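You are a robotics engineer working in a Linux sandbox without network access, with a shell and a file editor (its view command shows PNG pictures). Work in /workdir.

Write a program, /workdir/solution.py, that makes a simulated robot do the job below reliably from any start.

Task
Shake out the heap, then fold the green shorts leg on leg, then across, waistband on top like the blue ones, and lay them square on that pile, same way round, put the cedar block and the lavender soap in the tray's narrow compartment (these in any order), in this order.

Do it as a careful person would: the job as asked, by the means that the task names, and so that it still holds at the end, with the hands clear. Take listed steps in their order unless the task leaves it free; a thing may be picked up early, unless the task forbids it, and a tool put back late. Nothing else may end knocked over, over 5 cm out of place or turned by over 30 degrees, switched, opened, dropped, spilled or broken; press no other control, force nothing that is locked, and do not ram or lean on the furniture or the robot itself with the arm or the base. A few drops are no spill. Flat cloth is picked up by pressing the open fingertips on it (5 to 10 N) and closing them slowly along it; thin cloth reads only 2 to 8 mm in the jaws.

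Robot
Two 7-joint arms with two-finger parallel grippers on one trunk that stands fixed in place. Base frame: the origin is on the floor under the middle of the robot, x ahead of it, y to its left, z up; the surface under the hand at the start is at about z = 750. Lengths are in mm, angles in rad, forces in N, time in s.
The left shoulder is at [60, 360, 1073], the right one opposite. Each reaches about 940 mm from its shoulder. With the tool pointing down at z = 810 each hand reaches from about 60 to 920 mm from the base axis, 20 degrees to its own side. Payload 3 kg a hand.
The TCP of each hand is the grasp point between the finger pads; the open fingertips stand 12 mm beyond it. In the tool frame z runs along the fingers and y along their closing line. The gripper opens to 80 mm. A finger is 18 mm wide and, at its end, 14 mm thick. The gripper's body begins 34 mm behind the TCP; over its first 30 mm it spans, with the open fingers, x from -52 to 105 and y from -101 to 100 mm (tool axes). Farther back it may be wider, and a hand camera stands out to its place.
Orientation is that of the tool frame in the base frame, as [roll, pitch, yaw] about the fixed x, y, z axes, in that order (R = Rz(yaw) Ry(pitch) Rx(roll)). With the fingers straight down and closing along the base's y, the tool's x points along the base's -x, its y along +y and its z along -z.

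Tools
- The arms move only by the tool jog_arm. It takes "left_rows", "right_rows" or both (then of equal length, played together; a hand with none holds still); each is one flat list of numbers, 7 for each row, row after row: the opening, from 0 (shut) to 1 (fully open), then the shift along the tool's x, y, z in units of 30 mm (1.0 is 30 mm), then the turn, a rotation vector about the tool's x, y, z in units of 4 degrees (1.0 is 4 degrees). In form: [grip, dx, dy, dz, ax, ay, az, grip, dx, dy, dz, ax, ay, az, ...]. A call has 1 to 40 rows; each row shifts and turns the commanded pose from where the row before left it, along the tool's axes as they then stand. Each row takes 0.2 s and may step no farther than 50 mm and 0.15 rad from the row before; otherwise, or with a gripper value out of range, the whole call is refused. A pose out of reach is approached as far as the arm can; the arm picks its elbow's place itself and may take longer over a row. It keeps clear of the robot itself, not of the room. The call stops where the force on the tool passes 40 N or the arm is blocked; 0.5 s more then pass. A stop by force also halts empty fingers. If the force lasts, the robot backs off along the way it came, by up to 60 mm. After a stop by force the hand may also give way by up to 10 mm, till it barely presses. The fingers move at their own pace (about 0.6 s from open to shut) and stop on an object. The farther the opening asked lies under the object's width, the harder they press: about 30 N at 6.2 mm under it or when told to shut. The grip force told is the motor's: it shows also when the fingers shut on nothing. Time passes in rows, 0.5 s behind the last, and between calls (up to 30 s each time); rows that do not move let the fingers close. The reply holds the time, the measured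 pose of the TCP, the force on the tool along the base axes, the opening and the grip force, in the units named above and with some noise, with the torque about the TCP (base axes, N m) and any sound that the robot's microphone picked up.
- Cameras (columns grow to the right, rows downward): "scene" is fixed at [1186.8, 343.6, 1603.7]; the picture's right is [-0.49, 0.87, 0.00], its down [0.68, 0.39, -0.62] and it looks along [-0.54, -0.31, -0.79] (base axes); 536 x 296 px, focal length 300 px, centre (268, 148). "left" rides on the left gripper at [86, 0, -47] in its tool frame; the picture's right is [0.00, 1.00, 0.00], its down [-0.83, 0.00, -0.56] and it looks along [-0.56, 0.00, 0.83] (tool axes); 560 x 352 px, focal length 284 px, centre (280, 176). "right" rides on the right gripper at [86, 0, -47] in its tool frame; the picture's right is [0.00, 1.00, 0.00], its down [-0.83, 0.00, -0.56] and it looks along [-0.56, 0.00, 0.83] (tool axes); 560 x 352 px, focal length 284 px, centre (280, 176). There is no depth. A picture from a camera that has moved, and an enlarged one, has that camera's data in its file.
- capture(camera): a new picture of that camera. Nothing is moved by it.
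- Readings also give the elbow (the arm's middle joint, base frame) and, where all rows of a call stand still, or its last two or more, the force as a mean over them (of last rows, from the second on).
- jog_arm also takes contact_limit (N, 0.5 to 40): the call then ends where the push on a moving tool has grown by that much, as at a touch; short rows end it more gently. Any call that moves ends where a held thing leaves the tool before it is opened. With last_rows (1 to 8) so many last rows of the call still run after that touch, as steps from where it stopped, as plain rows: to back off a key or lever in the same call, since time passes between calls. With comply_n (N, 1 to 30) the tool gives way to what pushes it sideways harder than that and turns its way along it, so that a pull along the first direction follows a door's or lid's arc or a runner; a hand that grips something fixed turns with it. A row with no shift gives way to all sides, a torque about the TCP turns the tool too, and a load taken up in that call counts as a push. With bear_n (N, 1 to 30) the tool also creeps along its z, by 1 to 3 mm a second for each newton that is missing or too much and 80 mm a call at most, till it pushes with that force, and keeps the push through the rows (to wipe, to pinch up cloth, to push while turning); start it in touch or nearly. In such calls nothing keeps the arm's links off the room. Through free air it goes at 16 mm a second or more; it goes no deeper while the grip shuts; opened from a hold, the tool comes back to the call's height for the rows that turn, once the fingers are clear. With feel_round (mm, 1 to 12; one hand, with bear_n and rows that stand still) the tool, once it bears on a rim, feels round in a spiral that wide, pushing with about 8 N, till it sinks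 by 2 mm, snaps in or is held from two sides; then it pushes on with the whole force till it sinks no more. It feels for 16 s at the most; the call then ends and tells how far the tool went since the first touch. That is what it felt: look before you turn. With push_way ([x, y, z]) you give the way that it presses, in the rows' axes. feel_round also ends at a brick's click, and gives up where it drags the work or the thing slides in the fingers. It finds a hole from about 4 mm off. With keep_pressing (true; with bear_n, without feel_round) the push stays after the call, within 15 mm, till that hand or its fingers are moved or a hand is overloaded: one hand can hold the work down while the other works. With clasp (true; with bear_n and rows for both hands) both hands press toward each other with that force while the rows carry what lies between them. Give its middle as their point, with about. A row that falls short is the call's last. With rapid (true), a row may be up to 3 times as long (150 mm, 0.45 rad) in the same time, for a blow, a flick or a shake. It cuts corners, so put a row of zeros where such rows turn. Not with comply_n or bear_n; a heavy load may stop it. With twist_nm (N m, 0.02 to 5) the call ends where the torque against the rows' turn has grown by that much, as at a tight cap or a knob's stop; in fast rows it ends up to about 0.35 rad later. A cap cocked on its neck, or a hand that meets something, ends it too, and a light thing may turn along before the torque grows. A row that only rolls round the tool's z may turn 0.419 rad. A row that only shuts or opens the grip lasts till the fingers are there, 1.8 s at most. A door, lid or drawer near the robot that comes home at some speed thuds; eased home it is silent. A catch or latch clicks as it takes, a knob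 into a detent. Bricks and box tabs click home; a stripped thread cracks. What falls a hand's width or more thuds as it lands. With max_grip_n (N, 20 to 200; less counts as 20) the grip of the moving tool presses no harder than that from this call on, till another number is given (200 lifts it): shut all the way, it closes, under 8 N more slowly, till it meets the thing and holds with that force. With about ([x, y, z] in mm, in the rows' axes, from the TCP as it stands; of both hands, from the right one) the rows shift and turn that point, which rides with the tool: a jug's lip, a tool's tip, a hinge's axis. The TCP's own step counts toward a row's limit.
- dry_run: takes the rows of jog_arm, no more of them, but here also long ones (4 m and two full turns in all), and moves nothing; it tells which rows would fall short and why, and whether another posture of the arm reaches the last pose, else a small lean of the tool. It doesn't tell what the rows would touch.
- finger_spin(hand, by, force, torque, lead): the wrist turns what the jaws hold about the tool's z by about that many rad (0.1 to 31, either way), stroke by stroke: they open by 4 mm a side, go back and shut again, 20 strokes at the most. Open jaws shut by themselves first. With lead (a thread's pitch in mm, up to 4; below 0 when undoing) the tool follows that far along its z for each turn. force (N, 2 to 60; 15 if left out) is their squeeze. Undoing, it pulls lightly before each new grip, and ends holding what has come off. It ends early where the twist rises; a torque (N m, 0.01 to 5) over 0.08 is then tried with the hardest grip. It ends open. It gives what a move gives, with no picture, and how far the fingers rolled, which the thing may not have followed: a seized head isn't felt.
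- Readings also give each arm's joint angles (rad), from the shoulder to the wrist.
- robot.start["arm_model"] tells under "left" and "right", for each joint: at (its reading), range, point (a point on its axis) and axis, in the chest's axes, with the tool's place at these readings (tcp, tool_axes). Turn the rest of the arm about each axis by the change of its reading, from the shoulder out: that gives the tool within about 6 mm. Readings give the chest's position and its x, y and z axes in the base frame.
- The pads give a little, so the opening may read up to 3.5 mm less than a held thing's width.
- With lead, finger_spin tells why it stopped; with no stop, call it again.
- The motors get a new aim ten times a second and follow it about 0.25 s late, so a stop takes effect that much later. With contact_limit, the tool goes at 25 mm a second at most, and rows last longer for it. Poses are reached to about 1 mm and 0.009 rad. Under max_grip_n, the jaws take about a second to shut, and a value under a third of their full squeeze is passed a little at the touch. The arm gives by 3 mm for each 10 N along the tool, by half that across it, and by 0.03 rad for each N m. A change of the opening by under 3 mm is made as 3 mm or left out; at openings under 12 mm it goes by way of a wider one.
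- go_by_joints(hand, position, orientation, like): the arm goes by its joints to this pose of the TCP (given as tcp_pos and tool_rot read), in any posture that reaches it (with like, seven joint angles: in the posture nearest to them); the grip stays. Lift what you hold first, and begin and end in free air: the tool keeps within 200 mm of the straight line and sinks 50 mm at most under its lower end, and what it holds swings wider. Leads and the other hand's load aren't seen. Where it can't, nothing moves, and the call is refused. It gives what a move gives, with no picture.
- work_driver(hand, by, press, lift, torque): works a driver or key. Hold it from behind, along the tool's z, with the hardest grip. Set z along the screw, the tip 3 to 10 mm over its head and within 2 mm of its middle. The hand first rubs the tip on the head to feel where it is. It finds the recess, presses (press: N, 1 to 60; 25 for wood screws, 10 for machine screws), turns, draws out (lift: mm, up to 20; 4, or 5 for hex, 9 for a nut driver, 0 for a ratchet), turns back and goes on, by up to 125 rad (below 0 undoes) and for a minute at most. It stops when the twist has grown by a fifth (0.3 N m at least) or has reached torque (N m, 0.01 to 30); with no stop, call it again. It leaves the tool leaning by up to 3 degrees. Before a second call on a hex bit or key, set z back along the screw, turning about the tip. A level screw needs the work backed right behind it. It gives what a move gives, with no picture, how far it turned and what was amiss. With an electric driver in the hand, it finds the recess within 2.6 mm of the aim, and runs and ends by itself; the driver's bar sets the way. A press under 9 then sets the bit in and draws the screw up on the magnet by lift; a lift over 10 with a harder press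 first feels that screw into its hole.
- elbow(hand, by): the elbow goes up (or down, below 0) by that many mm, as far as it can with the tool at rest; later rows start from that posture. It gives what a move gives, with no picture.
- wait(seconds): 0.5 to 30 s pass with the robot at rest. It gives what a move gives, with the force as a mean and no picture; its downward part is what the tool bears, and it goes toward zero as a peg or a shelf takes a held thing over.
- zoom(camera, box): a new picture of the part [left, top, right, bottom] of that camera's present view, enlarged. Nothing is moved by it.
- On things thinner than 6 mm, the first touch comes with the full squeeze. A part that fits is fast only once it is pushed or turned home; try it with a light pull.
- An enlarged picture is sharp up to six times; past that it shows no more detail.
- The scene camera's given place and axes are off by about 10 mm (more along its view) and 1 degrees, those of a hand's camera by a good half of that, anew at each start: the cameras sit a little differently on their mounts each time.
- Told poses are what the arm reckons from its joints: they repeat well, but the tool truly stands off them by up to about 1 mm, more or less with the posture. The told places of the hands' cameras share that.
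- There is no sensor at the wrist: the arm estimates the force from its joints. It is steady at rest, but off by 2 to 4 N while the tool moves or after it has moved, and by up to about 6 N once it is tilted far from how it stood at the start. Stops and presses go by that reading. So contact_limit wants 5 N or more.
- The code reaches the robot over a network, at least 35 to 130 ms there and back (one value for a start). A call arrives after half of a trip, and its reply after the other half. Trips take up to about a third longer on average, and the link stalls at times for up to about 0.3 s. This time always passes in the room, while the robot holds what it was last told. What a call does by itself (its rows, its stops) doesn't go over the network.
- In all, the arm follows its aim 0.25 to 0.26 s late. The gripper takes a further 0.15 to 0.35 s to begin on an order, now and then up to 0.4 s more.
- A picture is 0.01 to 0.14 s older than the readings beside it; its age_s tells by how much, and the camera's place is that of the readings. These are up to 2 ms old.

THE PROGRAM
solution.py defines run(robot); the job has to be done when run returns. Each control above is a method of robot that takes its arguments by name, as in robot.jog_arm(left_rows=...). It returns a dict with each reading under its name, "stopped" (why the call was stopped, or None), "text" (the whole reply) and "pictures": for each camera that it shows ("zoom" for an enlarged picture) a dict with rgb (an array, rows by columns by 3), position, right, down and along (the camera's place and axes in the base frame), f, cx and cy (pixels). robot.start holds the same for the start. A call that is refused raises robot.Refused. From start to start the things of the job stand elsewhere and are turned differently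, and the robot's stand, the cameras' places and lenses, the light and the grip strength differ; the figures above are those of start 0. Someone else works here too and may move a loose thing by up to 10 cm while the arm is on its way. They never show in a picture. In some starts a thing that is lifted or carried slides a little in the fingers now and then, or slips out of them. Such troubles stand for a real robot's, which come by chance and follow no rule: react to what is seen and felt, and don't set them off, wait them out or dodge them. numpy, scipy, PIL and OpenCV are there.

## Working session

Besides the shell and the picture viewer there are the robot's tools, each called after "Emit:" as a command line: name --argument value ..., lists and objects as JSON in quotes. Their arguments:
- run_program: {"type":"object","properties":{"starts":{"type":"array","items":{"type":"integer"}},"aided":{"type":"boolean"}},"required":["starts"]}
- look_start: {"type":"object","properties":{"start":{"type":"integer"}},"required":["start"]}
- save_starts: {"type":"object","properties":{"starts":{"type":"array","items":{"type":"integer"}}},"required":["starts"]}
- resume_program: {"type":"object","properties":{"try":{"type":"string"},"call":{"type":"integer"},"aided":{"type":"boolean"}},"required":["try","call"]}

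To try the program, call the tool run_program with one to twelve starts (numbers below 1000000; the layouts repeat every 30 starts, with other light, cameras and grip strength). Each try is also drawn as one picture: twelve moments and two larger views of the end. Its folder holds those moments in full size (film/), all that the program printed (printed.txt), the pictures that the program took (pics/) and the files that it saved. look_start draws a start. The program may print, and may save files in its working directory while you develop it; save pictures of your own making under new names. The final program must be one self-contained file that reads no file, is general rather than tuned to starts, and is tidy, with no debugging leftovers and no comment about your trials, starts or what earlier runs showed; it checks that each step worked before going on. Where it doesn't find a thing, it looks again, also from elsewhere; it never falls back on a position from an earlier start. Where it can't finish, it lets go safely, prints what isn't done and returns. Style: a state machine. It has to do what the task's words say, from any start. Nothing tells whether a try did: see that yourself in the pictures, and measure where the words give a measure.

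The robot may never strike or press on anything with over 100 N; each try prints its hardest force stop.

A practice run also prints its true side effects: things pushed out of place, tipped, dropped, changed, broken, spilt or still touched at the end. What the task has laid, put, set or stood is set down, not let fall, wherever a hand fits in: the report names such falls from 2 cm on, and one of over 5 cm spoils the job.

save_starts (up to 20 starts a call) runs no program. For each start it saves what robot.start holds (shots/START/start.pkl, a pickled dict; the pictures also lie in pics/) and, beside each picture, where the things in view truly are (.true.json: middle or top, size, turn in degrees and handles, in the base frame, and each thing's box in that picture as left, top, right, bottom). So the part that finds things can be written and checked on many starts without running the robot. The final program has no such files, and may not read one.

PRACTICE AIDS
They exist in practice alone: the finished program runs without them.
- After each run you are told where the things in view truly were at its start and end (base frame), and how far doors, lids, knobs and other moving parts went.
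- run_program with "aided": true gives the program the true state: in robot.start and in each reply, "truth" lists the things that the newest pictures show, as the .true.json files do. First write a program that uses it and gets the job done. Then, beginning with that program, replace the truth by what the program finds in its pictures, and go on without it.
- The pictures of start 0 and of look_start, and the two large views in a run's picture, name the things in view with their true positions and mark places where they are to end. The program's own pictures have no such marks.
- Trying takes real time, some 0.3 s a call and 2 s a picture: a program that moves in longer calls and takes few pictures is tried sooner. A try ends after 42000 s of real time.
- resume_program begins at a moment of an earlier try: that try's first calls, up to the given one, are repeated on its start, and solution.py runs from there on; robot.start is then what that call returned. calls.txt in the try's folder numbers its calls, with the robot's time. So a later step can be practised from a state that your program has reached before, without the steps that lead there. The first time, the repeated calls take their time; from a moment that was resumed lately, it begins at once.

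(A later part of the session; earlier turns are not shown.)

```bash
cd /workdir; sed -n 1,420p dev/job.py
```

```text
# ---------------------------------------------------------------- the job

# Views are (eye, target, yaw) of a hand's camera.
SURVEY = [{"left": ([600, 300, 1200], [600, 0, 750], -90), "right": ([600, -520, 1150], [600, -280, 750], 90)},
          {"left": ([720, 130, 1180], [560, 20, 750], -180), "right": ([740, -330, 1150], [580, -330, 750], 180)},
          {"left": ([380, 190, 1330], [600, 190, 750], 0), "right": ([470, -340, 1200], [580, -340, 750], 0)}]
OVERVIEW = SURVEY[-1]
SIDE_VIEW = ([480, -400, 950], [480, 0, 950], 90)
TAIL_VIEW = ([520, -230, 1130], [520, 60, 750], 90)
BLOCK_VIEWS = [(380, 120, 1080), (330, 300, 1150), (330, -60, 1150), (200, 130, 1080)]
BLOCK_SPOTS = {"cedar block": -45.0, "lavender soap": 75.0}

BITE = 30.0                # how far inside a corner the fingers pinch
WAIST_BITE = 25.0
CROSS_HOLD = {"left": 21.0, "right": 233.0}     # from the middle fold to the pinches that make the cross fold
PRESS = 7.0
WIDEST = {"waist": 345.0, "seam": 450.0, "hems": 500.0, "ends": 500.0}
FARTHEST_WAIST = 804.0     # beyond this x the arms get in each other's way along the middle line
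TENSION = 8.0              # keeps both layers of the waistband together; more rolls it over
DRAW_IN = [(460, 320), (420, 275), (320, 170), (200, 70), (100, 45), (80, 28)]
SWING = [(-76, 8, 307), (41, 8, 318), (157, 8, 328), (146, 8, 230), (143, 8, 117), (92, 5, 93), (61, 3, 69),
         (31, 2, 46), (0, 0, 24)]
FOLD_REST = np.array([-242.0, -132.0])     # in the pile's frame, the point between the hands as they let go
NEAT = [17.0, 18.0, 19.0, 21.0, 23.0, 25.0]    # how far edges and size may be off the pile's, folding after folding
PATIENCE = {"survey": 4, "look": 60, "seek_block": 14, "take_block": 20}


class Mishap(Exception):
    """A step did not work out; the hands let go and the job looks afresh."""


def view(hand, eye, target, yaw):
    pos, rot = camera_pose(np.array(eye, float), target, yaw)
    own, tilt = yaw_and_tilt(hand, pos, rot)
    return Way(pos, yaw + wrap(own - yaw), tilt, 1.0)


def above(hand, xy, yaw, grip):
    """The waypoint that puts a hand's camera straight over a place, as near that yaw as the arm allows."""
    for off in sorted(range(-180, 180, 15), key=abs):
        for lean in (20.0, 32.0):
            tilt = -lean * direction(yaw + off)
            rot = orientation(yaw + off, tilt)
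            pos = at(xy, TABLE_Z + 240.0) - rot @ CAMERA_AT
            if attainable(hand, pos, rot) and abs(wrist_yaw(hand, pos, yaw + off) - yaw - off) < 1.0:
                return Way(pos, yaw + off, tilt, grip)
    raise Mishap("a place is out of reach")


def apart(pair):
    return np.linalg.norm(pair[0].tip - pair[1].tip)


class Job:
    """A state machine: each state is a method that returns the next one, or None at the end."""

    def __init__(self, robot):
        self.arms = Arms(robot)
        self.visits = Counter()
        self.recover = self.survey
        self.mount = {hand: np.zeros(6) for hand in HANDS}
        self.near = self.left = self.tray = self.pile = None
        self.blocks = {}
        self.cloth = self.pinches = self.hold = self.yaws = self.apex = None
        self.lays = ["heap"]           # by what hold the shorts were laid down, each time
        self.held = []                 # where the hands last let go of them
        self.missed = []               # tips at which the heap was pinched
        self.misses = self.shakes = 0
        self.span = self.length = 0.0
        self.neat = False
        self.loose = list(BLOCKS)
        self.block = self.carry = None

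    def run(self):
        state = self.survey
        while state:
            name = state.__name__
            self.visits[name] += 1
            state = self.step(state) if self.visits[name] <= PATIENCE.get(name, 100) else self.finish()

    def step(self, state):
        try:
            return state()
        except (Mishap, ValueError, self.arms.robot.Refused):
            return self.recover

    def finish(self):
        """Takes the hands clear and tells what isn't done."""
        with suppress(self.arms.robot.Refused):
            self.overview()
        undone = [f"put the {name} in the narrow compartment" for name in self.loose]
        if not self.neat:
            undone.insert(0, "fold the green shorts and lay them square on the pile")
        if not self.visits["shake_out"]:
            undone.insert(0, "shake out the heap")
        print("Not done: " + "; ".join(undone) + "." if undone else "The job is done.")

    # ------------------------------------------------------------ moving and seeing

    def go(self, ways, **options):
        if not self.arms.move(ways, **options):
            raise Mishap("a move was stopped")

    def travel(self, ways):
        """Takes empty hands up from the work and then to their places."""
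        routes = {}
        for hand, way in ways.items():
            pos = self.arms.aim[hand][0]
            routes[hand] = [Way(at(pos, max(pos[2], TABLE_Z + 125.0))), way]
        if all(np.allclose(route[0].pos, self.arms.aim[h][0]) for h, route in routes.items()):
            routes = {h: route[1:] for h, route in routes.items()}
        return self.arms.move(routes, step=100.0)

    def withdraw(self, ways):
        """Takes empty hands to places high over the table; an arm that is stuck or wound up goes by its joints."""
        arms = self.arms
        if not self.travel(ways):
            for hand in ways:
                arms.ease(hand)
                arms.move({hand: Way(at(arms.pos(hand), max(arms.pos(hand)[2], TABLE_Z + 250.0)))})
        for hand, way in list(ways.items()) * 2:
            astray = np.linalg.norm(arms.pos(hand) - way.pos) > 15.0
            if (astray or arms.wound_up(hand)) and arms.pos(hand)[2] > TABLE_Z + 200.0:
                arms.jump(hand, way.pos, within_reach(hand, way.pos, orientation(way.yaw, way.tilt)))

    def overview(self):
        self.withdraw({hand: view(hand, *OVERVIEW[hand]) for hand in HANDS})

    def see(self, hand):
        return remounted(self.arms.picture(hand), self.mount[hand])

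    def see_cloth(self, from_far):
        """The shorts on the table. Raised parts show truest from straight above them."""
        middle = np.mean(self.lane())
        far = ([self.near + 400.0, middle, 1330.0], [self.near + 205.0, middle, TABLE_Z], -180.0)
        for eye in (far, OVERVIEW["left"]) if from_far else (OVERVIEW["left"], far):
            self.withdraw({"left": view("left", *eye), "right": view("right", *OVERVIEW["right"])})
            pic = self.see("left")
            self.note_blocks(pic)
            self.cloth = find_cloth(pic, self.table_map())
            if self.cloth:
                return self.cloth
        self.cloth = self.see_packet()
        return self.cloth

    def see_packet(self):
        x, y = self.tray.origin
        return find_cloth(self.see("right"), Map(x - 260, x + 260, y - 320, y + 320, 1.5), 20000.0, PILE_Z + 22.0)

    def see_pile(self, pic):
        tray = find_tray(pic, self.near)
        pile = tray and find_pile(pic, tray)
        if pile:
            self.tray, self.pile = tray, pile
        return bool(pile)

    def note_blocks(self, pic):
        grid = self.block_map()
        allowed = self.tray.distance(grid.xy) > 2.0
        seen = {name: find_block(pic, name, grid, allowed) for name in self.loose}
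        self.blocks.update({name: block for name, block in seen.items() if block})
        return seen

    def see_block(self, pic, name):
        """The block as the picture shows it, on the table or in the narrow compartment."""
        grid = self.block_map()
        return (self.note_blocks(pic).get(name)
                or find_block(pic, name, grid, self.narrow().distance(grid.xy) < 12.0, TABLE_Z + TRAY_FLOOR))

    # ------------------------------------------------------------ the room

    def narrow(self):
        return Box(self.tray.world([0.0, NARROW_AT]), self.tray.yaw, NARROW)

    def stowed(self, block):
        return block is not None and self.narrow().distance(block.corners()).max() < 5.0

    def stack(self, height, margin=20.0):
        return Box(self.pile.world(-FOLDED / 2), self.pile.yaw, [*FOLDED + margin, PILE_Z + height - TABLE_Z])

    def obstacles(self):
        return [self.tray, self.stack(4.0, 0.0), *self.blocks.values()]

    def lane(self):
        """The right and left bounds of the free part of the table."""
        return max(box.corners()[:, 1].max() for box in self.obstacles()), self.left

    def table_map(self):
        return Map(self.near - 60.0, self.near + 720.0, self.tray.origin[1] - 150.0, self.left + 80.0, 2.0)

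    def block_map(self):
        return Map(self.near + 10.0, self.near + 640.0, -700.0, 300.0, 1.5)

    # ------------------------------------------------------------ handling cloth

    def holds(self, hand):
        return self.arms.grip[hand] == 0.0 and self.arms.gap(hand) > 0.8

    def check_hold(self, *hands):
        if not all(self.holds(hand) for hand in hands):
            raise Mishap("the cloth is not in the fingers")

    def pinch_corner(self, hand, corner, later=0.0, bite=BITE):
        """A pinch just inside the corner, or deeper where the table's edge or a thing is too near."""
        for deeper in (0.0, 10.0, 20.0):
            xy = corner.tip + (bite + deeper) * corner.inward
            on_table = xy[0] > self.near + 22.0 and xy[1] < self.left - 22.0
            pinch = on_table and plan_pinch(hand, xy, heading(corner.inward) + 90.0, self.obstacles(), later)
            if pinch:
                pinch.corner, pinch.bite = corner, bite
                return pinch
        return None

    def choose(self, pinches, hold):
        """Takes on a pair of pinches as the next hold, if both hands can make theirs."""
        if not all(pinches.values()):
            return False
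        self.pinches, self.hold, self.apex = pinches, hold, None
        return True

    def choose_corners(self, corners, hold):
        """Shares two corners out to the hands."""
        corners = sorted(corners, key=lambda c: -c.tip[1] - 0.2 * c.tip[0])
        for order in (corners, corners[::-1]) if apart(corners) > 290.0 else ():
            across = heading(order[1].tip - order[0].tip)
            if abs(wrap(across + 90.0)) > 105.0 or order[1].tip[1] > 280.0:
                continue
            pinches = {}
            for hand, corner, toward in zip(HANDS, order, (across, across + 180.0)):
                later = wrap(-90.0 - across) - 45.0 * SIDE[hand] - wrap(heading(corner.inward) - toward)
                pinches[hand] = self.pinch_corner(hand, corner, later, WAIST_BITE if hold == "waist" else BITE)
            if self.choose(pinches, hold):
                return True
        return False

    def choose_waist(self, frame):
        return self.choose_corners([self.cloth.waist_corner(frame, side) for side in (1, -1)], "waist")

    def choose_hems(self, frame):
        return self.choose_corners([self.cloth.hem_corner(frame, side) for side in (1, -1)], "hems")

    def choose_tips(self, hold):
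        """The tip that hung free and one that was held: the hems lie farthest apart, a side seam lies straight."""
        def freedom(corner):
            return min(np.linalg.norm(corner.tip - xy) for xy in self.held)

        tips = self.cloth.tips()
        pairs = [(a, b) for i, a in enumerate(tips) for b in tips[:i] if max(freedom(a), freedom(b)) > 150.0]
        pairs = sorted((pair for pair in pairs if apart(pair) > 400.0), key=apart, reverse=True)
        if hold == "seam":
            pairs = [pair for pair in pairs if apart(pair) < 530.0 and self.cloth.spans(*pair)]
        if not any(self.choose_corners(pair, hold) for pair in pairs[:3]):
            return False
        self.apex = max(HANDS, key=lambda hand: freedom(self.pinches[hand].corner))
        return True

    def choose_middle_line(self, frame):
        line = self.cloth.middle_line(frame)
        return line is not None and self.choose(
            {hand: plan_pinch(hand, xy, frame.yaw + 90.0, self.obstacles(), 90.0, 0.0, 80.0, facing=facing)
             for hand, xy, facing in zip(HANDS, line, (180.0, 0.0))}, "legs")

    def choose_cross_line(self, frame):
        start, width = self.cloth.cross_line(frame)
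        return width > CROSS_HOLD["right"] + 12.0 and self.choose(
            {hand: plan_pinch(hand, frame.world(start - [0.0, inside]), frame.yaw, self.obstacles(), leeway=0.0,
                              facing=frame.yaw - 90.0 * SIDE[hand]) for hand, inside in CROSS_HOLD.items()}, "fold")

    def aim(self, pinches):
        """Looks at each corner from straight above, where its height doesn't shift it."""
        self.travel({h: above(h, p.corner.tip, p.yaw, p.opening / 80.0) for h, p in pinches.items()})
        better = {}
        for hand, pinch in pinches.items():
            x, y = pinch.corner.tip
            cloth = find_cloth(self.see(hand), Map(x - 130, x + 130, y - 130, y + 130, 1.5), 1500.0)
            corner = cloth and cloth.corner(-pinch.corner.inward, pinch.corner.tip, 60.0)
            if corner is None or np.linalg.norm(corner.tip - pinch.corner.tip) > 62.0:
                raise Mishap("the corner is no longer there")
            corner.inward = unit(corner.inward + pinch.corner.inward)
            better[hand] = self.pinch_corner(hand, corner, pinch.later, pinch.bite) or pinch
        return better

    def hover(self, pinches):
        """Comes over the pinches; two hands that end close together come in from their own sides."""
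        middle = np.mean([p.pos for p in pinches.values()], 0)
        wide = {h: p.pos + 75.0 * UP + unit(p.pos - middle) * max(150.0 - np.linalg.norm(p.pos - middle), 0.0)
                for h, p in pinches.items()}
        if not self.travel({h: Way(wide[h], p.yaw, p.tilt, p.opening / 80.0) for h, p in pinches.items()}):
            raise Mishap("a hand did not get over the cloth")

    def press(self, pinches, force=PRESS, settle=3):
        """Presses the open fingertips on the cloth and closes them slowly along it."""
        arms = self.arms
        self.go({h: [Way(p.pos + 40.0 * UP), Way(p.pos - 12.0 * p.rot[:, 2])] for h, p in pinches.items()}, step=30.0)
        arms.play({h: [(*arms.aim[h], p.opening / 80.0 * part) for part in [1.0] * settle + [0.75, 0.5, 0.25, 0.0]]
                   for h, p in pinches.items()}, bear_n=force)
        if arms.last["stopped"]:
            arms.play({h: [(*arms.aim[h], 0.0)] * 2 for h in pinches})
        self.check_hold(*pinches)

    def pinch(self, pinches, **options):
        self.hover(pinches)
        self.press(pinches, **options)

    def gather(self, hand, pinch):
        """Draws the cloth under the open fingertips half way together, and leaves it there."""
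        self.go({hand: [Way(pinch.pos + 40.0 * UP), Way(pinch.pos - 10.0 * pinch.rot[:, 2])]}, step=30.0)
        self.arms.play({hand: [(*self.arms.aim[hand], g) for g in (1.0, 1.0, 1.0, 0.8, 0.6, 0.45, 0.45)]}, bear_n=6.0)
        self.go({hand: [Way(pinch.pos + 25.0 * UP), Way(pinch.pos + 50.0 * UP, grip=1.0)]}, step=25.0)

    def release(self, hands, opening=36.0, rise=0.0):
        self.arms.move({hand: Way(self.arms.aim[hand][0] + rise * UP, grip=opening / 80.0) for hand in hands})

    def shake(self, hands, stroke, times):
        arms = self.arms
        arms.play({h: [(arms.aim[h][0] + stroke * k, arms.aim[h][1], 0.0) for k in (1, 1, 0, 0) * times]
                   for h in hands}, rapid=True)
        self.check_hold(*hands)

    def together(self, stations, tilts=None):
        """Waypoints that take both pinches through stations (x, y, height, heading) of the line between them."""
        line = self.pinches["left"].xy - self.pinches["right"].xy
        half = np.linalg.norm(line) / 2
        return {h: [Way(at(np.array([x, y]) + half * SIDE[h] * direction(yaw), TABLE_Z + height),
                        self.pinches[h].yaw + wrap(yaw - heading(line)), tilts[h] if tilts else UPRIGHT)
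                    for x, y, height, yaw in stations] for h in HANDS}

    def lift_off(self, height):
        """Stations that raise both pinches from the table and turn them till the hands are side by side."""
        left, right = (self.pinches[hand].xy for hand in HANDS)
        start = heading(left - right)
        return [(*(left + right) / 2, max(height * rise, 70.0), start + wrap(90.0 - start) * part)
                for rise, part in ((0.2, 0.0), (0.5, 0.22), (0.8, 0.5), (1.0, 0.75), (1.0, 1.0))]

    def laid(self, hold):
        self.lays.append(hold)
        self.held = [self.arms.pos(hand)[:2] for hand in HANDS]
        self.misses = 0

    def tail(self):
        cloth = find_cloth(self.see("right"), self.table_map())
        if cloth is None:
            raise Mishap("the shorts are not in view")
        return cloth.corner([-0.15, -1.0])

    # ------------------------------------------------------------ states: shaking out

    def survey(self):
        """Trues up the hand cameras and finds the table, the tray, the pile and the blocks."""
        shift = np.array([30.0, -25.0, 30.0]) * (self.visits["survey"] - 1)
        views = [(h, pic) for h, pic in self.arms.robot.start["pictures"].items() if h in HANDS]
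        for poses in SURVEY:
            self.travel({h: view(h, eye + shift, target, yaw) for h, (eye, target, yaw) in poses.items()})
            views += [(hand, self.arms.picture(hand)) for hand in HANDS]
        self.mount = mount_errors(views)
        pics = [remounted(pic, self.mount[hand]) for hand, pic in views]
        edges = find_table(pics[-2])
        if edges is None:
            raise Mishap("the table is not in view")
        self.near, self.left = edges
        if not any(self.see_pile(pic) for pic in pics[::-2]):
            raise Mishap("the tray with its pile is not in view")
        for pic in pics:
            self.note_blocks(pic)
        self.recover = self.let_go
        return self.look

    def look(self):
        """Sees how the shorts lie and picks the hold that takes them furthest."""
        last = self.lays[-1]
        cloth = self.see_cloth(last == "waist")
        if cloth is None:
            return self.survey
        if last == "heap" or self.misses > 1 or cloth.area < 0.4 * FLAT.area:
            return self.lift_heap
        if last == "legs":
            return self.check_legs
        shapes = (FLAT, TUCKED) if last == "waist" else (FLAT, TUCKED, STRADDLED)
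        gap, frame = min((cloth.fit(shape) for shape in shapes), key=lambda fit: fit[0])
        if last == "waist":
            if gap < 19.0 and abs(frame.yaw) < 25.0 and self.choose_middle_line(frame):
                return self.fold_legs
            chosen = gap < 30.0 and self.choose_hems(frame)
        elif gap < 21.0:
            chosen = self.choose_waist(frame) or self.choose_hems(frame)
        else:
            twisted = last == "hems" and gap < 28.0 and abs(frame.yaw) > 155.0
            chosen = twisted and self.choose_tips("seam")
        stuck = "heap" not in self.lays[-4:]
        return self.take_corners if chosen or not stuck and self.choose_tips("hems") else self.lift_heap

    def lift_heap(self):
        """Takes the heap by one of its tips."""
        tips = self.cloth.tips() + [self.cloth.corner(direction(a)) for a in (90, 45, 0, 135, -45, 180, -90)]
        tips.sort(key=lambda c: sum(np.linalg.norm(c.tip - old) < 30.0 for old in self.missed))
        for corner in tips:
            pinch = self.pinch_corner("left", corner)
            if pinch:
                self.missed.append(corner.tip)
                self.pinch({"left": pinch})
                self.shakes = 0
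                return self.shake_out
        return self.fetch

    def fetch(self):
        """Takes the shorts by their middle, wherever they lie, to bring them back to the open table."""
        xy = self.cloth.middle
        floor = TABLE_Z + 12.0 + max(box.size[2] * (box.distance(xy) < 50.0) for box in self.obstacles())
        for hand in HANDS if xy[1] > 0.0 else HANDS[::-1]:
            pinch = plan_pinch(hand, xy, 90.0, [], floor=floor)
            if pinch:
                self.pinch({hand: pinch}, force=8.0, settle=10)
                self.go({hand: Way(pinch.pos + 100.0 * UP)})
                return self.let_go
        return self.finish

    def shake_out(self):
        """Shakes the shorts from the left hand and trails them out, their lowest tip last."""
```

```bash
cd /workdir; sed -n 420,700p dev/job.py
```

```text
        """Shakes the shorts from the left hand and trails them out, their lowest tip last."""
        arms = self.arms
        right, left = self.lane()
        top = np.array([self.near + 150.0, right + 110.0, 1460.0])
        self.laid("heap")
        self.go({"left": [Way(arms.aim["left"][0] + 120.0 * UP), Way(top, -90.0, UPRIGHT)],
                 "right": [Way(), view("right", *SIDE_VIEW)]}, step=75.0)
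        self.shake(["left"], -90.0 * UP, 2)
        self.shakes += 1
        self.length = hanging_length(self.see("right"), arms.pos("left"))
        if self.length is None:
            raise Mishap("the shorts do not hang from the hand")
        low = at(top, min(TABLE_Z + self.length + 25.0, top[2]))
        end = np.array([top[0] + 70.0, left - 140.0, max(low[2] - 190.0, TABLE_Z + 100.0)])
        self.go({"left": [Way(low), Way(end)], "right": [Way(), view("right", *TAIL_VIEW)]})
        self.check_hold("left")
        if self.length > 630.0 or self.shakes > 3 or self.shakes > 2 and self.length > 590.0:
            return self.take_tail
        return self.change_hold

    def change_hold(self):
        """Lays the shorts down and takes them by the tip that hung lowest."""
        self.go({"left": Way([self.near + 420.0, self.left - 170.0, TABLE_Z + 70.0])}, step=70.0)
        self.release(["left"], 60.0)
        pinch = self.pinch_corner("left", self.tail())
        if pinch is None:
            return self.look
        self.travel({"left": Way(at(self.arms.aim["left"][0], TABLE_Z + 220.0)), "right": view("right", *SIDE_VIEW)})
        self.pinch({"left": pinch})
        return self.shake_out

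    def take_tail(self):
        """The right hand takes the tip that hung lowest, so that both ends are held."""
        pinch = self.pinch_corner("right", self.tail(), 45.0)
        if pinch is None:
            raise Mishap("the lowest tip is out of reach")
        self.pinch({"right": pinch})
        self.span, self.hold, self.apex = 0.86 * self.length, "ends", None
        self.yaws = {"left": -135.0, "right": pinch.yaw + pinch.later}
        return self.spread

    def take_corners(self):
        pinches = self.aim(self.pinches)
        self.yaws = {hand: pinch.yaw + pinch.later for hand, pinch in pinches.items()}
        self.span = np.linalg.norm(pinches["left"].xy - pinches["right"].xy) - 25.0
        self.pinch(pinches)
        return self.spread

    def spread(self):
        """Shakes the shorts out between both hands and draws them onto the table over its edge."""
        arms = self.arms
        right, left = self.lane()
        widest = min(WIDEST[self.hold], left - right - 100.0)
        middle = min(max(self.tray.corners()[:, 1].max() + 320.0, right + 45.0 + widest / 2), left - 25.0 - widest / 2)

        def both(span, *points):
            return {h: [Way([self.near + x, middle + span / 2 * SIDE[h], TABLE_Z + z], self.yaws[h], UPRIGHT)
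                        for x, z in points] for h in HANDS}

        ways = both(np.clip(self.span, 260.0, widest - 40.0), (190.0, 590.0))
        self.go({h: [Way(arms.aim[h][0] + 90.0 * UP)] + ways[h] for h in HANDS}, step=60.0, hold=2)
        self.check_hold(*HANDS)
        taut = not arms.move(both(widest, (190.0, 590.0)), step=5.0, contact_limit=5.0)
        tension = (arms.force("right") - arms.force("left"))[1] / 2
        stretch = np.clip(1.8 * (TENSION - tension), 0.0, 12.0) if self.hold == "waist" else -8.0
        span = np.linalg.norm(arms.pos("left") - arms.pos("right")) + taut * stretch
        if self.apex and span < LENGTH:
            # Held along a side seam, the shorts hang out beyond the hand that has the waistband.
            middle = np.clip(middle - 55.0 * SIDE[self.apex], right + 45.0 + span / 2, left - 25.0 - span / 2)
        self.go(both(span, (190.0, 590.0)))
        self.shake(HANDS, np.array([-100.0, 0.0, 0.0]), 2)
        self.go(both(span, (-60.0, 580.0)), step=35.0, hold=3)
        self.check_hold(*HANDS)
        far = min(458.0, FARTHEST_WAIST - self.near) if self.hold == "waist" else 458.0
        self.go(both(span, (-55.0, 170.0), (80.0, 60.0), (far - 28.0, 55.0), (far, 26.0)))
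        self.check_hold(*HANDS)
        self.laid(self.hold)
        self.release(HANDS)
        arms.move({hand: Way(arms.aim[hand][0] + [35.0, 0.0, 25.0]) for hand in HANDS}, step=25.0)
        return self.look

    def let_go(self):
        """Sets down whatever cloth is still held: where it is, or from the air in the middle of the table."""
        arms = self.arms
        self.misses += 1
        holding = [hand for hand in HANDS if self.holds(hand)]
        if all(arms.pos(hand)[2] < TABLE_Z + 32.0 for hand in holding):
            holding = []
        empty = [hand for hand in HANDS if hand not in holding]
        if empty:
            self.release(empty, 60.0, 8.0)
            self.withdraw({h: Way([520.0, 430.0 * SIDE[h], 1150.0], -90.0 * SIDE[h], UPRIGHT) for h in empty})
        if holding:
            shift = [self.near + 230.0, np.mean(self.lane())] - np.mean([arms.pos(h)[:2] for h in holding], 0)
            arms.move({h: [Way(at(arms.pos(h), 1430.0)), Way(at(arms.pos(h)[:2] + shift, 1430.0), tilt=UPRIGHT),
                           Way(at(arms.pos(h)[:2] + shift, TABLE_Z + 80.0))] for h in holding}, step=60.0)
            self.laid("heap")
            self.release(holding, 60.0)
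        return self.look

    # ------------------------------------------------------------ states: folding

    def fold_legs(self):
        """Lifts the shorts by their middle line, so that leg hangs on leg, and lays them down so."""
        self.hover(self.pinches)
        self.lays.append("creased")
        self.gather("right", self.pinches["right"])
        self.press(self.pinches)
        if self.arms.gap("right") < 2.8:
            raise Mishap("only one leg is in the fingers")
        y = self.left - 130.0 - np.linalg.norm(self.pinches["left"].xy - self.pinches["right"].xy) / 2
        self.go(self.together(self.lift_off(340.0)[:-1] + [(self.near + 400.0, y, 350.0, 90.0)]), hold=2)
        self.check_hold(*HANDS)
        self.shake(HANDS, np.array([-70.0, 0.0, 0.0]), 2)
        self.go(self.together([(self.near + x, y, height, 90.0) for x, height in DRAW_IN]), step=40.0)
        self.check_hold(*HANDS)
        self.laid("legs")
        self.release(HANDS)
        return self.look

    def check_legs(self):
        gap, frame = self.cloth.fit(LEG_ON_LEG)
        smooth = gap < 9.5 and self.cloth.area > 0.96 * LEG_ON_LEG.area
        return self.fold_across if smooth and self.choose_cross_line(frame) else self.lift_heap

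    def fold_across(self):
        """Picks the shorts up along the line of the cross fold, so that both halves hang down."""
        self.see_pile(self.see("right"))
        self.pinch(self.pinches, force=8.0)
        self.lays.append("heap")
        self.go(self.together(self.lift_off(PILE_Z - TABLE_Z + SWING[0][2])), hold=1)
        self.check_hold(*HANDS)
        return self.lay_on_pile

    def lay_on_pile(self):
        """Swings the hanging halves out over the pile and lays them down, the fold last."""
        arms = self.arms
        ready, *swing = [(*self.pile.world(FOLD_REST + shift), PILE_Z - TABLE_Z + height, self.pile.yaw + 90.0)
                         for *shift, height in SWING]
        tilts = {"left": tilt_toward(self.pile.origin - SHOULDER["left"][:2], 25.0), "right": np.array([12.0, 0.0])}
        self.go(self.together([ready], tilts), step=30.0, hold=8)
        self.check_hold(*HANDS)
        arms.play({h: [(way.pos, within_reach(h, way.pos, orientation(way.yaw, way.tilt)), 0.0) for way in ways]
                   for h, ways in self.together(swing, tilts).items()}, rapid=True)
        self.release(HANDS, 30.0)
        arms.move({h: Way(arms.aim[h][0] + at(self.pile.axes[0] * -45.0, 35.0)) for h in HANDS}, step=20.0)
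        return self.check_pile

    def check_pile(self):
        """Measures the folded shorts against the pile; if they are off, they are folded anew."""
        self.overview()
        self.cloth = self.see_packet()
        if self.cloth is None:
            return self.look
        local = self.pile.local(self.cloth.outline)
        low, high = local.min(0) - PACKET.corners.min(0), local.max(0) - PACKET.corners.max(0)
        gap, frame = self.cloth.fit(PACKET)
        off = max(abs(np.array([low, high, high - low])).max(), 2.7 * gap, 3.5 * abs(wrap(frame.yaw - self.pile.yaw)))
        tolerance, *later = NEAT[min(self.visits["check_pile"], len(NEAT)) - 1:]
        self.neat = off < tolerance and self.cloth.overhang(PACKET, frame) < 15.0
        if later and not self.neat:
            return self.fetch
        self.recover = self.put_back
        return self.seek_block

    # ------------------------------------------------------------ states: the blocks

    def plan_block(self, name, block):
        """To the narrow compartment, or to the open table first where no one grip serves both ends."""
        others = [self.tray, self.stack(40.0)] + [box for other, box in self.blocks.items() if other != name]
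        spot = Frame(self.tray.world([BLOCK_SPOTS[name], NARROW_AT]), self.tray.yaw)
        clear = Frame(self.tray.world([150.0, TRAY[1] / 2 + 150.0]), self.tray.yaw)
        return (plan_carry(block, spot, TRAY_FLOOR, others, [self.stack(48.0)])
                or plan_carry(block, clear, 0.0, others, others))

    def holds_block(self):
        return self.arms.grip["right"] == 0.0 and self.arms.gap("right") > 15.0

    def set_down(self, pos):
        """Lowers the block till it bears. True if it got down to that place."""
        self.arms.move({"right": Way(pos - 6.0 * UP)}, step=4.0, contact_limit=7.0)
        return self.arms.pos("right")[2] < pos[2] + 9.0

    def seek_block(self):
        """Looks for the next block, from several places till it is seen."""
        if not self.loose:
            return self.check_blocks
        for x, y, z in BLOCK_VIEWS:
            eye = np.array([self.near + x, self.tray.origin[1] + y, z])
            self.travel({"right": view("right", eye, at(eye[:2] + [0.0, 60.0], TABLE_Z), 90.0)})
            self.block = self.see_block(self.see("right"), self.loose[0])
            if self.block:
                return self.take_block
        self.loose.reverse()
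        return self.seek_block

    def take_block(self):
        """Comes over the block, makes sure that it is still there, and grips it."""
        arms, name, block = self.arms, self.loose[0], self.block
        if self.stowed(block):
            self.blocks.pop(self.loose.pop(0), None)
            return self.seek_block
        carry = self.plan_block(name, block)
        if carry:
            self.travel({"right": Way(carry.take.pos + 100.0 * UP, carry.take.yaw, carry.take.tilt, carry.take.grip)})
            self.block = self.see_block(self.see("right"), name)
            if self.block is None:
                return self.seek_block
            if np.linalg.norm(block.origin - self.block.origin) > 8.0:
                return self.take_block
            carry = self.plan_block(name, self.block) or carry
        if carry is None:
            self.loose.reverse()
            return self.seek_block
        self.carry, take = carry, carry.take
        self.go({"right": [Way(take.pos + 95.0 * UP, take.yaw, take.tilt, take.grip), Way(take.pos + 34.0 * UP)]},
                step=30.0)
        arms.move({"right": Way(take.pos)}, step=5.0, contact_limit=8.0)
        if arms.pos("right")[2] > take.pos[2] + 6.0:
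            raise Mishap("the fingers came down on something")
        arms.move({"right": Way(grip=0.0)}, hold=1)
        if abs(arms.gap("right") - carry.width) > 7.0:
            raise Mishap("the block is not in the fingers")
        return self.put_block

    def put_block(self):
        """Carries the block low, round the pile, and sets it down in the narrow compartment."""
        take, put = self.carry.take, self.carry.put
        height = take.pos[2] + 48.0
        start, end = self.tray.local(take.pos), self.tray.local(put.pos)
        beside = max(start[1], end[1], TRAY[1] / 2 + 30.0)
        self.go({"right": [Way(at(take.pos, height)), Way(at(self.tray.world([start[0], beside]), height)),
                           Way(at(self.tray.world([end[0], beside]), height), put.yaw, put.tilt),
                           Way(at(put.pos, height))]}, step=30.0)
        for aside in (0.0, 8.0, -8.0):
            pos = put.pos + at(self.tray.axes[1] * aside, 0.0)
            self.go({"right": [Way(at(self.arms.aim["right"][0], pos[2] + 28.0)), Way(pos + 28.0 * UP)]}, step=30.0)
            if not self.holds_block():
                raise Mishap("the block has slipped")
            if self.set_down(pos):
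                self.release(["right"], 80.0 * take.grip)
                self.go({"right": Way(pos + 100.0 * UP)}, step=35.0)
                self.block = self.see_block(self.see("right"), self.loose[0])
                return self.take_block if self.block else self.seek_block
        raise Mishap("the block does not go in")

    def put_back(self):
        """Sets a block that is still in the fingers down where it was taken."""
        arms = self.arms
        if self.holds_block():
            take, here = self.carry.take, arms.pos("right")
            if np.linalg.norm((here - take.pos)[:2]) > 10.0:
                height = take.pos[2] + 90.0
                arms.move({"right": [Way(at(here, height)), Way(at(take.pos, height), take.yaw, take.tilt),
                                     Way(take.pos + 30.0 * UP)]}, step=30.0)
            self.set_down(take.pos)
        if self.carry and arms.grip["right"] == 0.0:
            self.release(["right"], 80.0 * self.carry.take.grip)
        arms.move({"right": Way(arms.pos("right") + 70.0 * UP)}, step=35.0)
        return self.seek_block

    def check_blocks(self):
        """Sees that both blocks lie in the narrow compartment."""
        middle = self.narrow().origin
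        self.travel({"right": view("right", at(middle, 1120.0), at(middle + [0.0, 40.0], TABLE_Z), 90.0)})
        pic = self.see("right")
        self.loose = [name for name in BLOCKS if not self.stowed(self.see_block(pic, name))]
        return self.seek_block if self.loose else self.finish


def run(robot):
    Job(robot).run()
```

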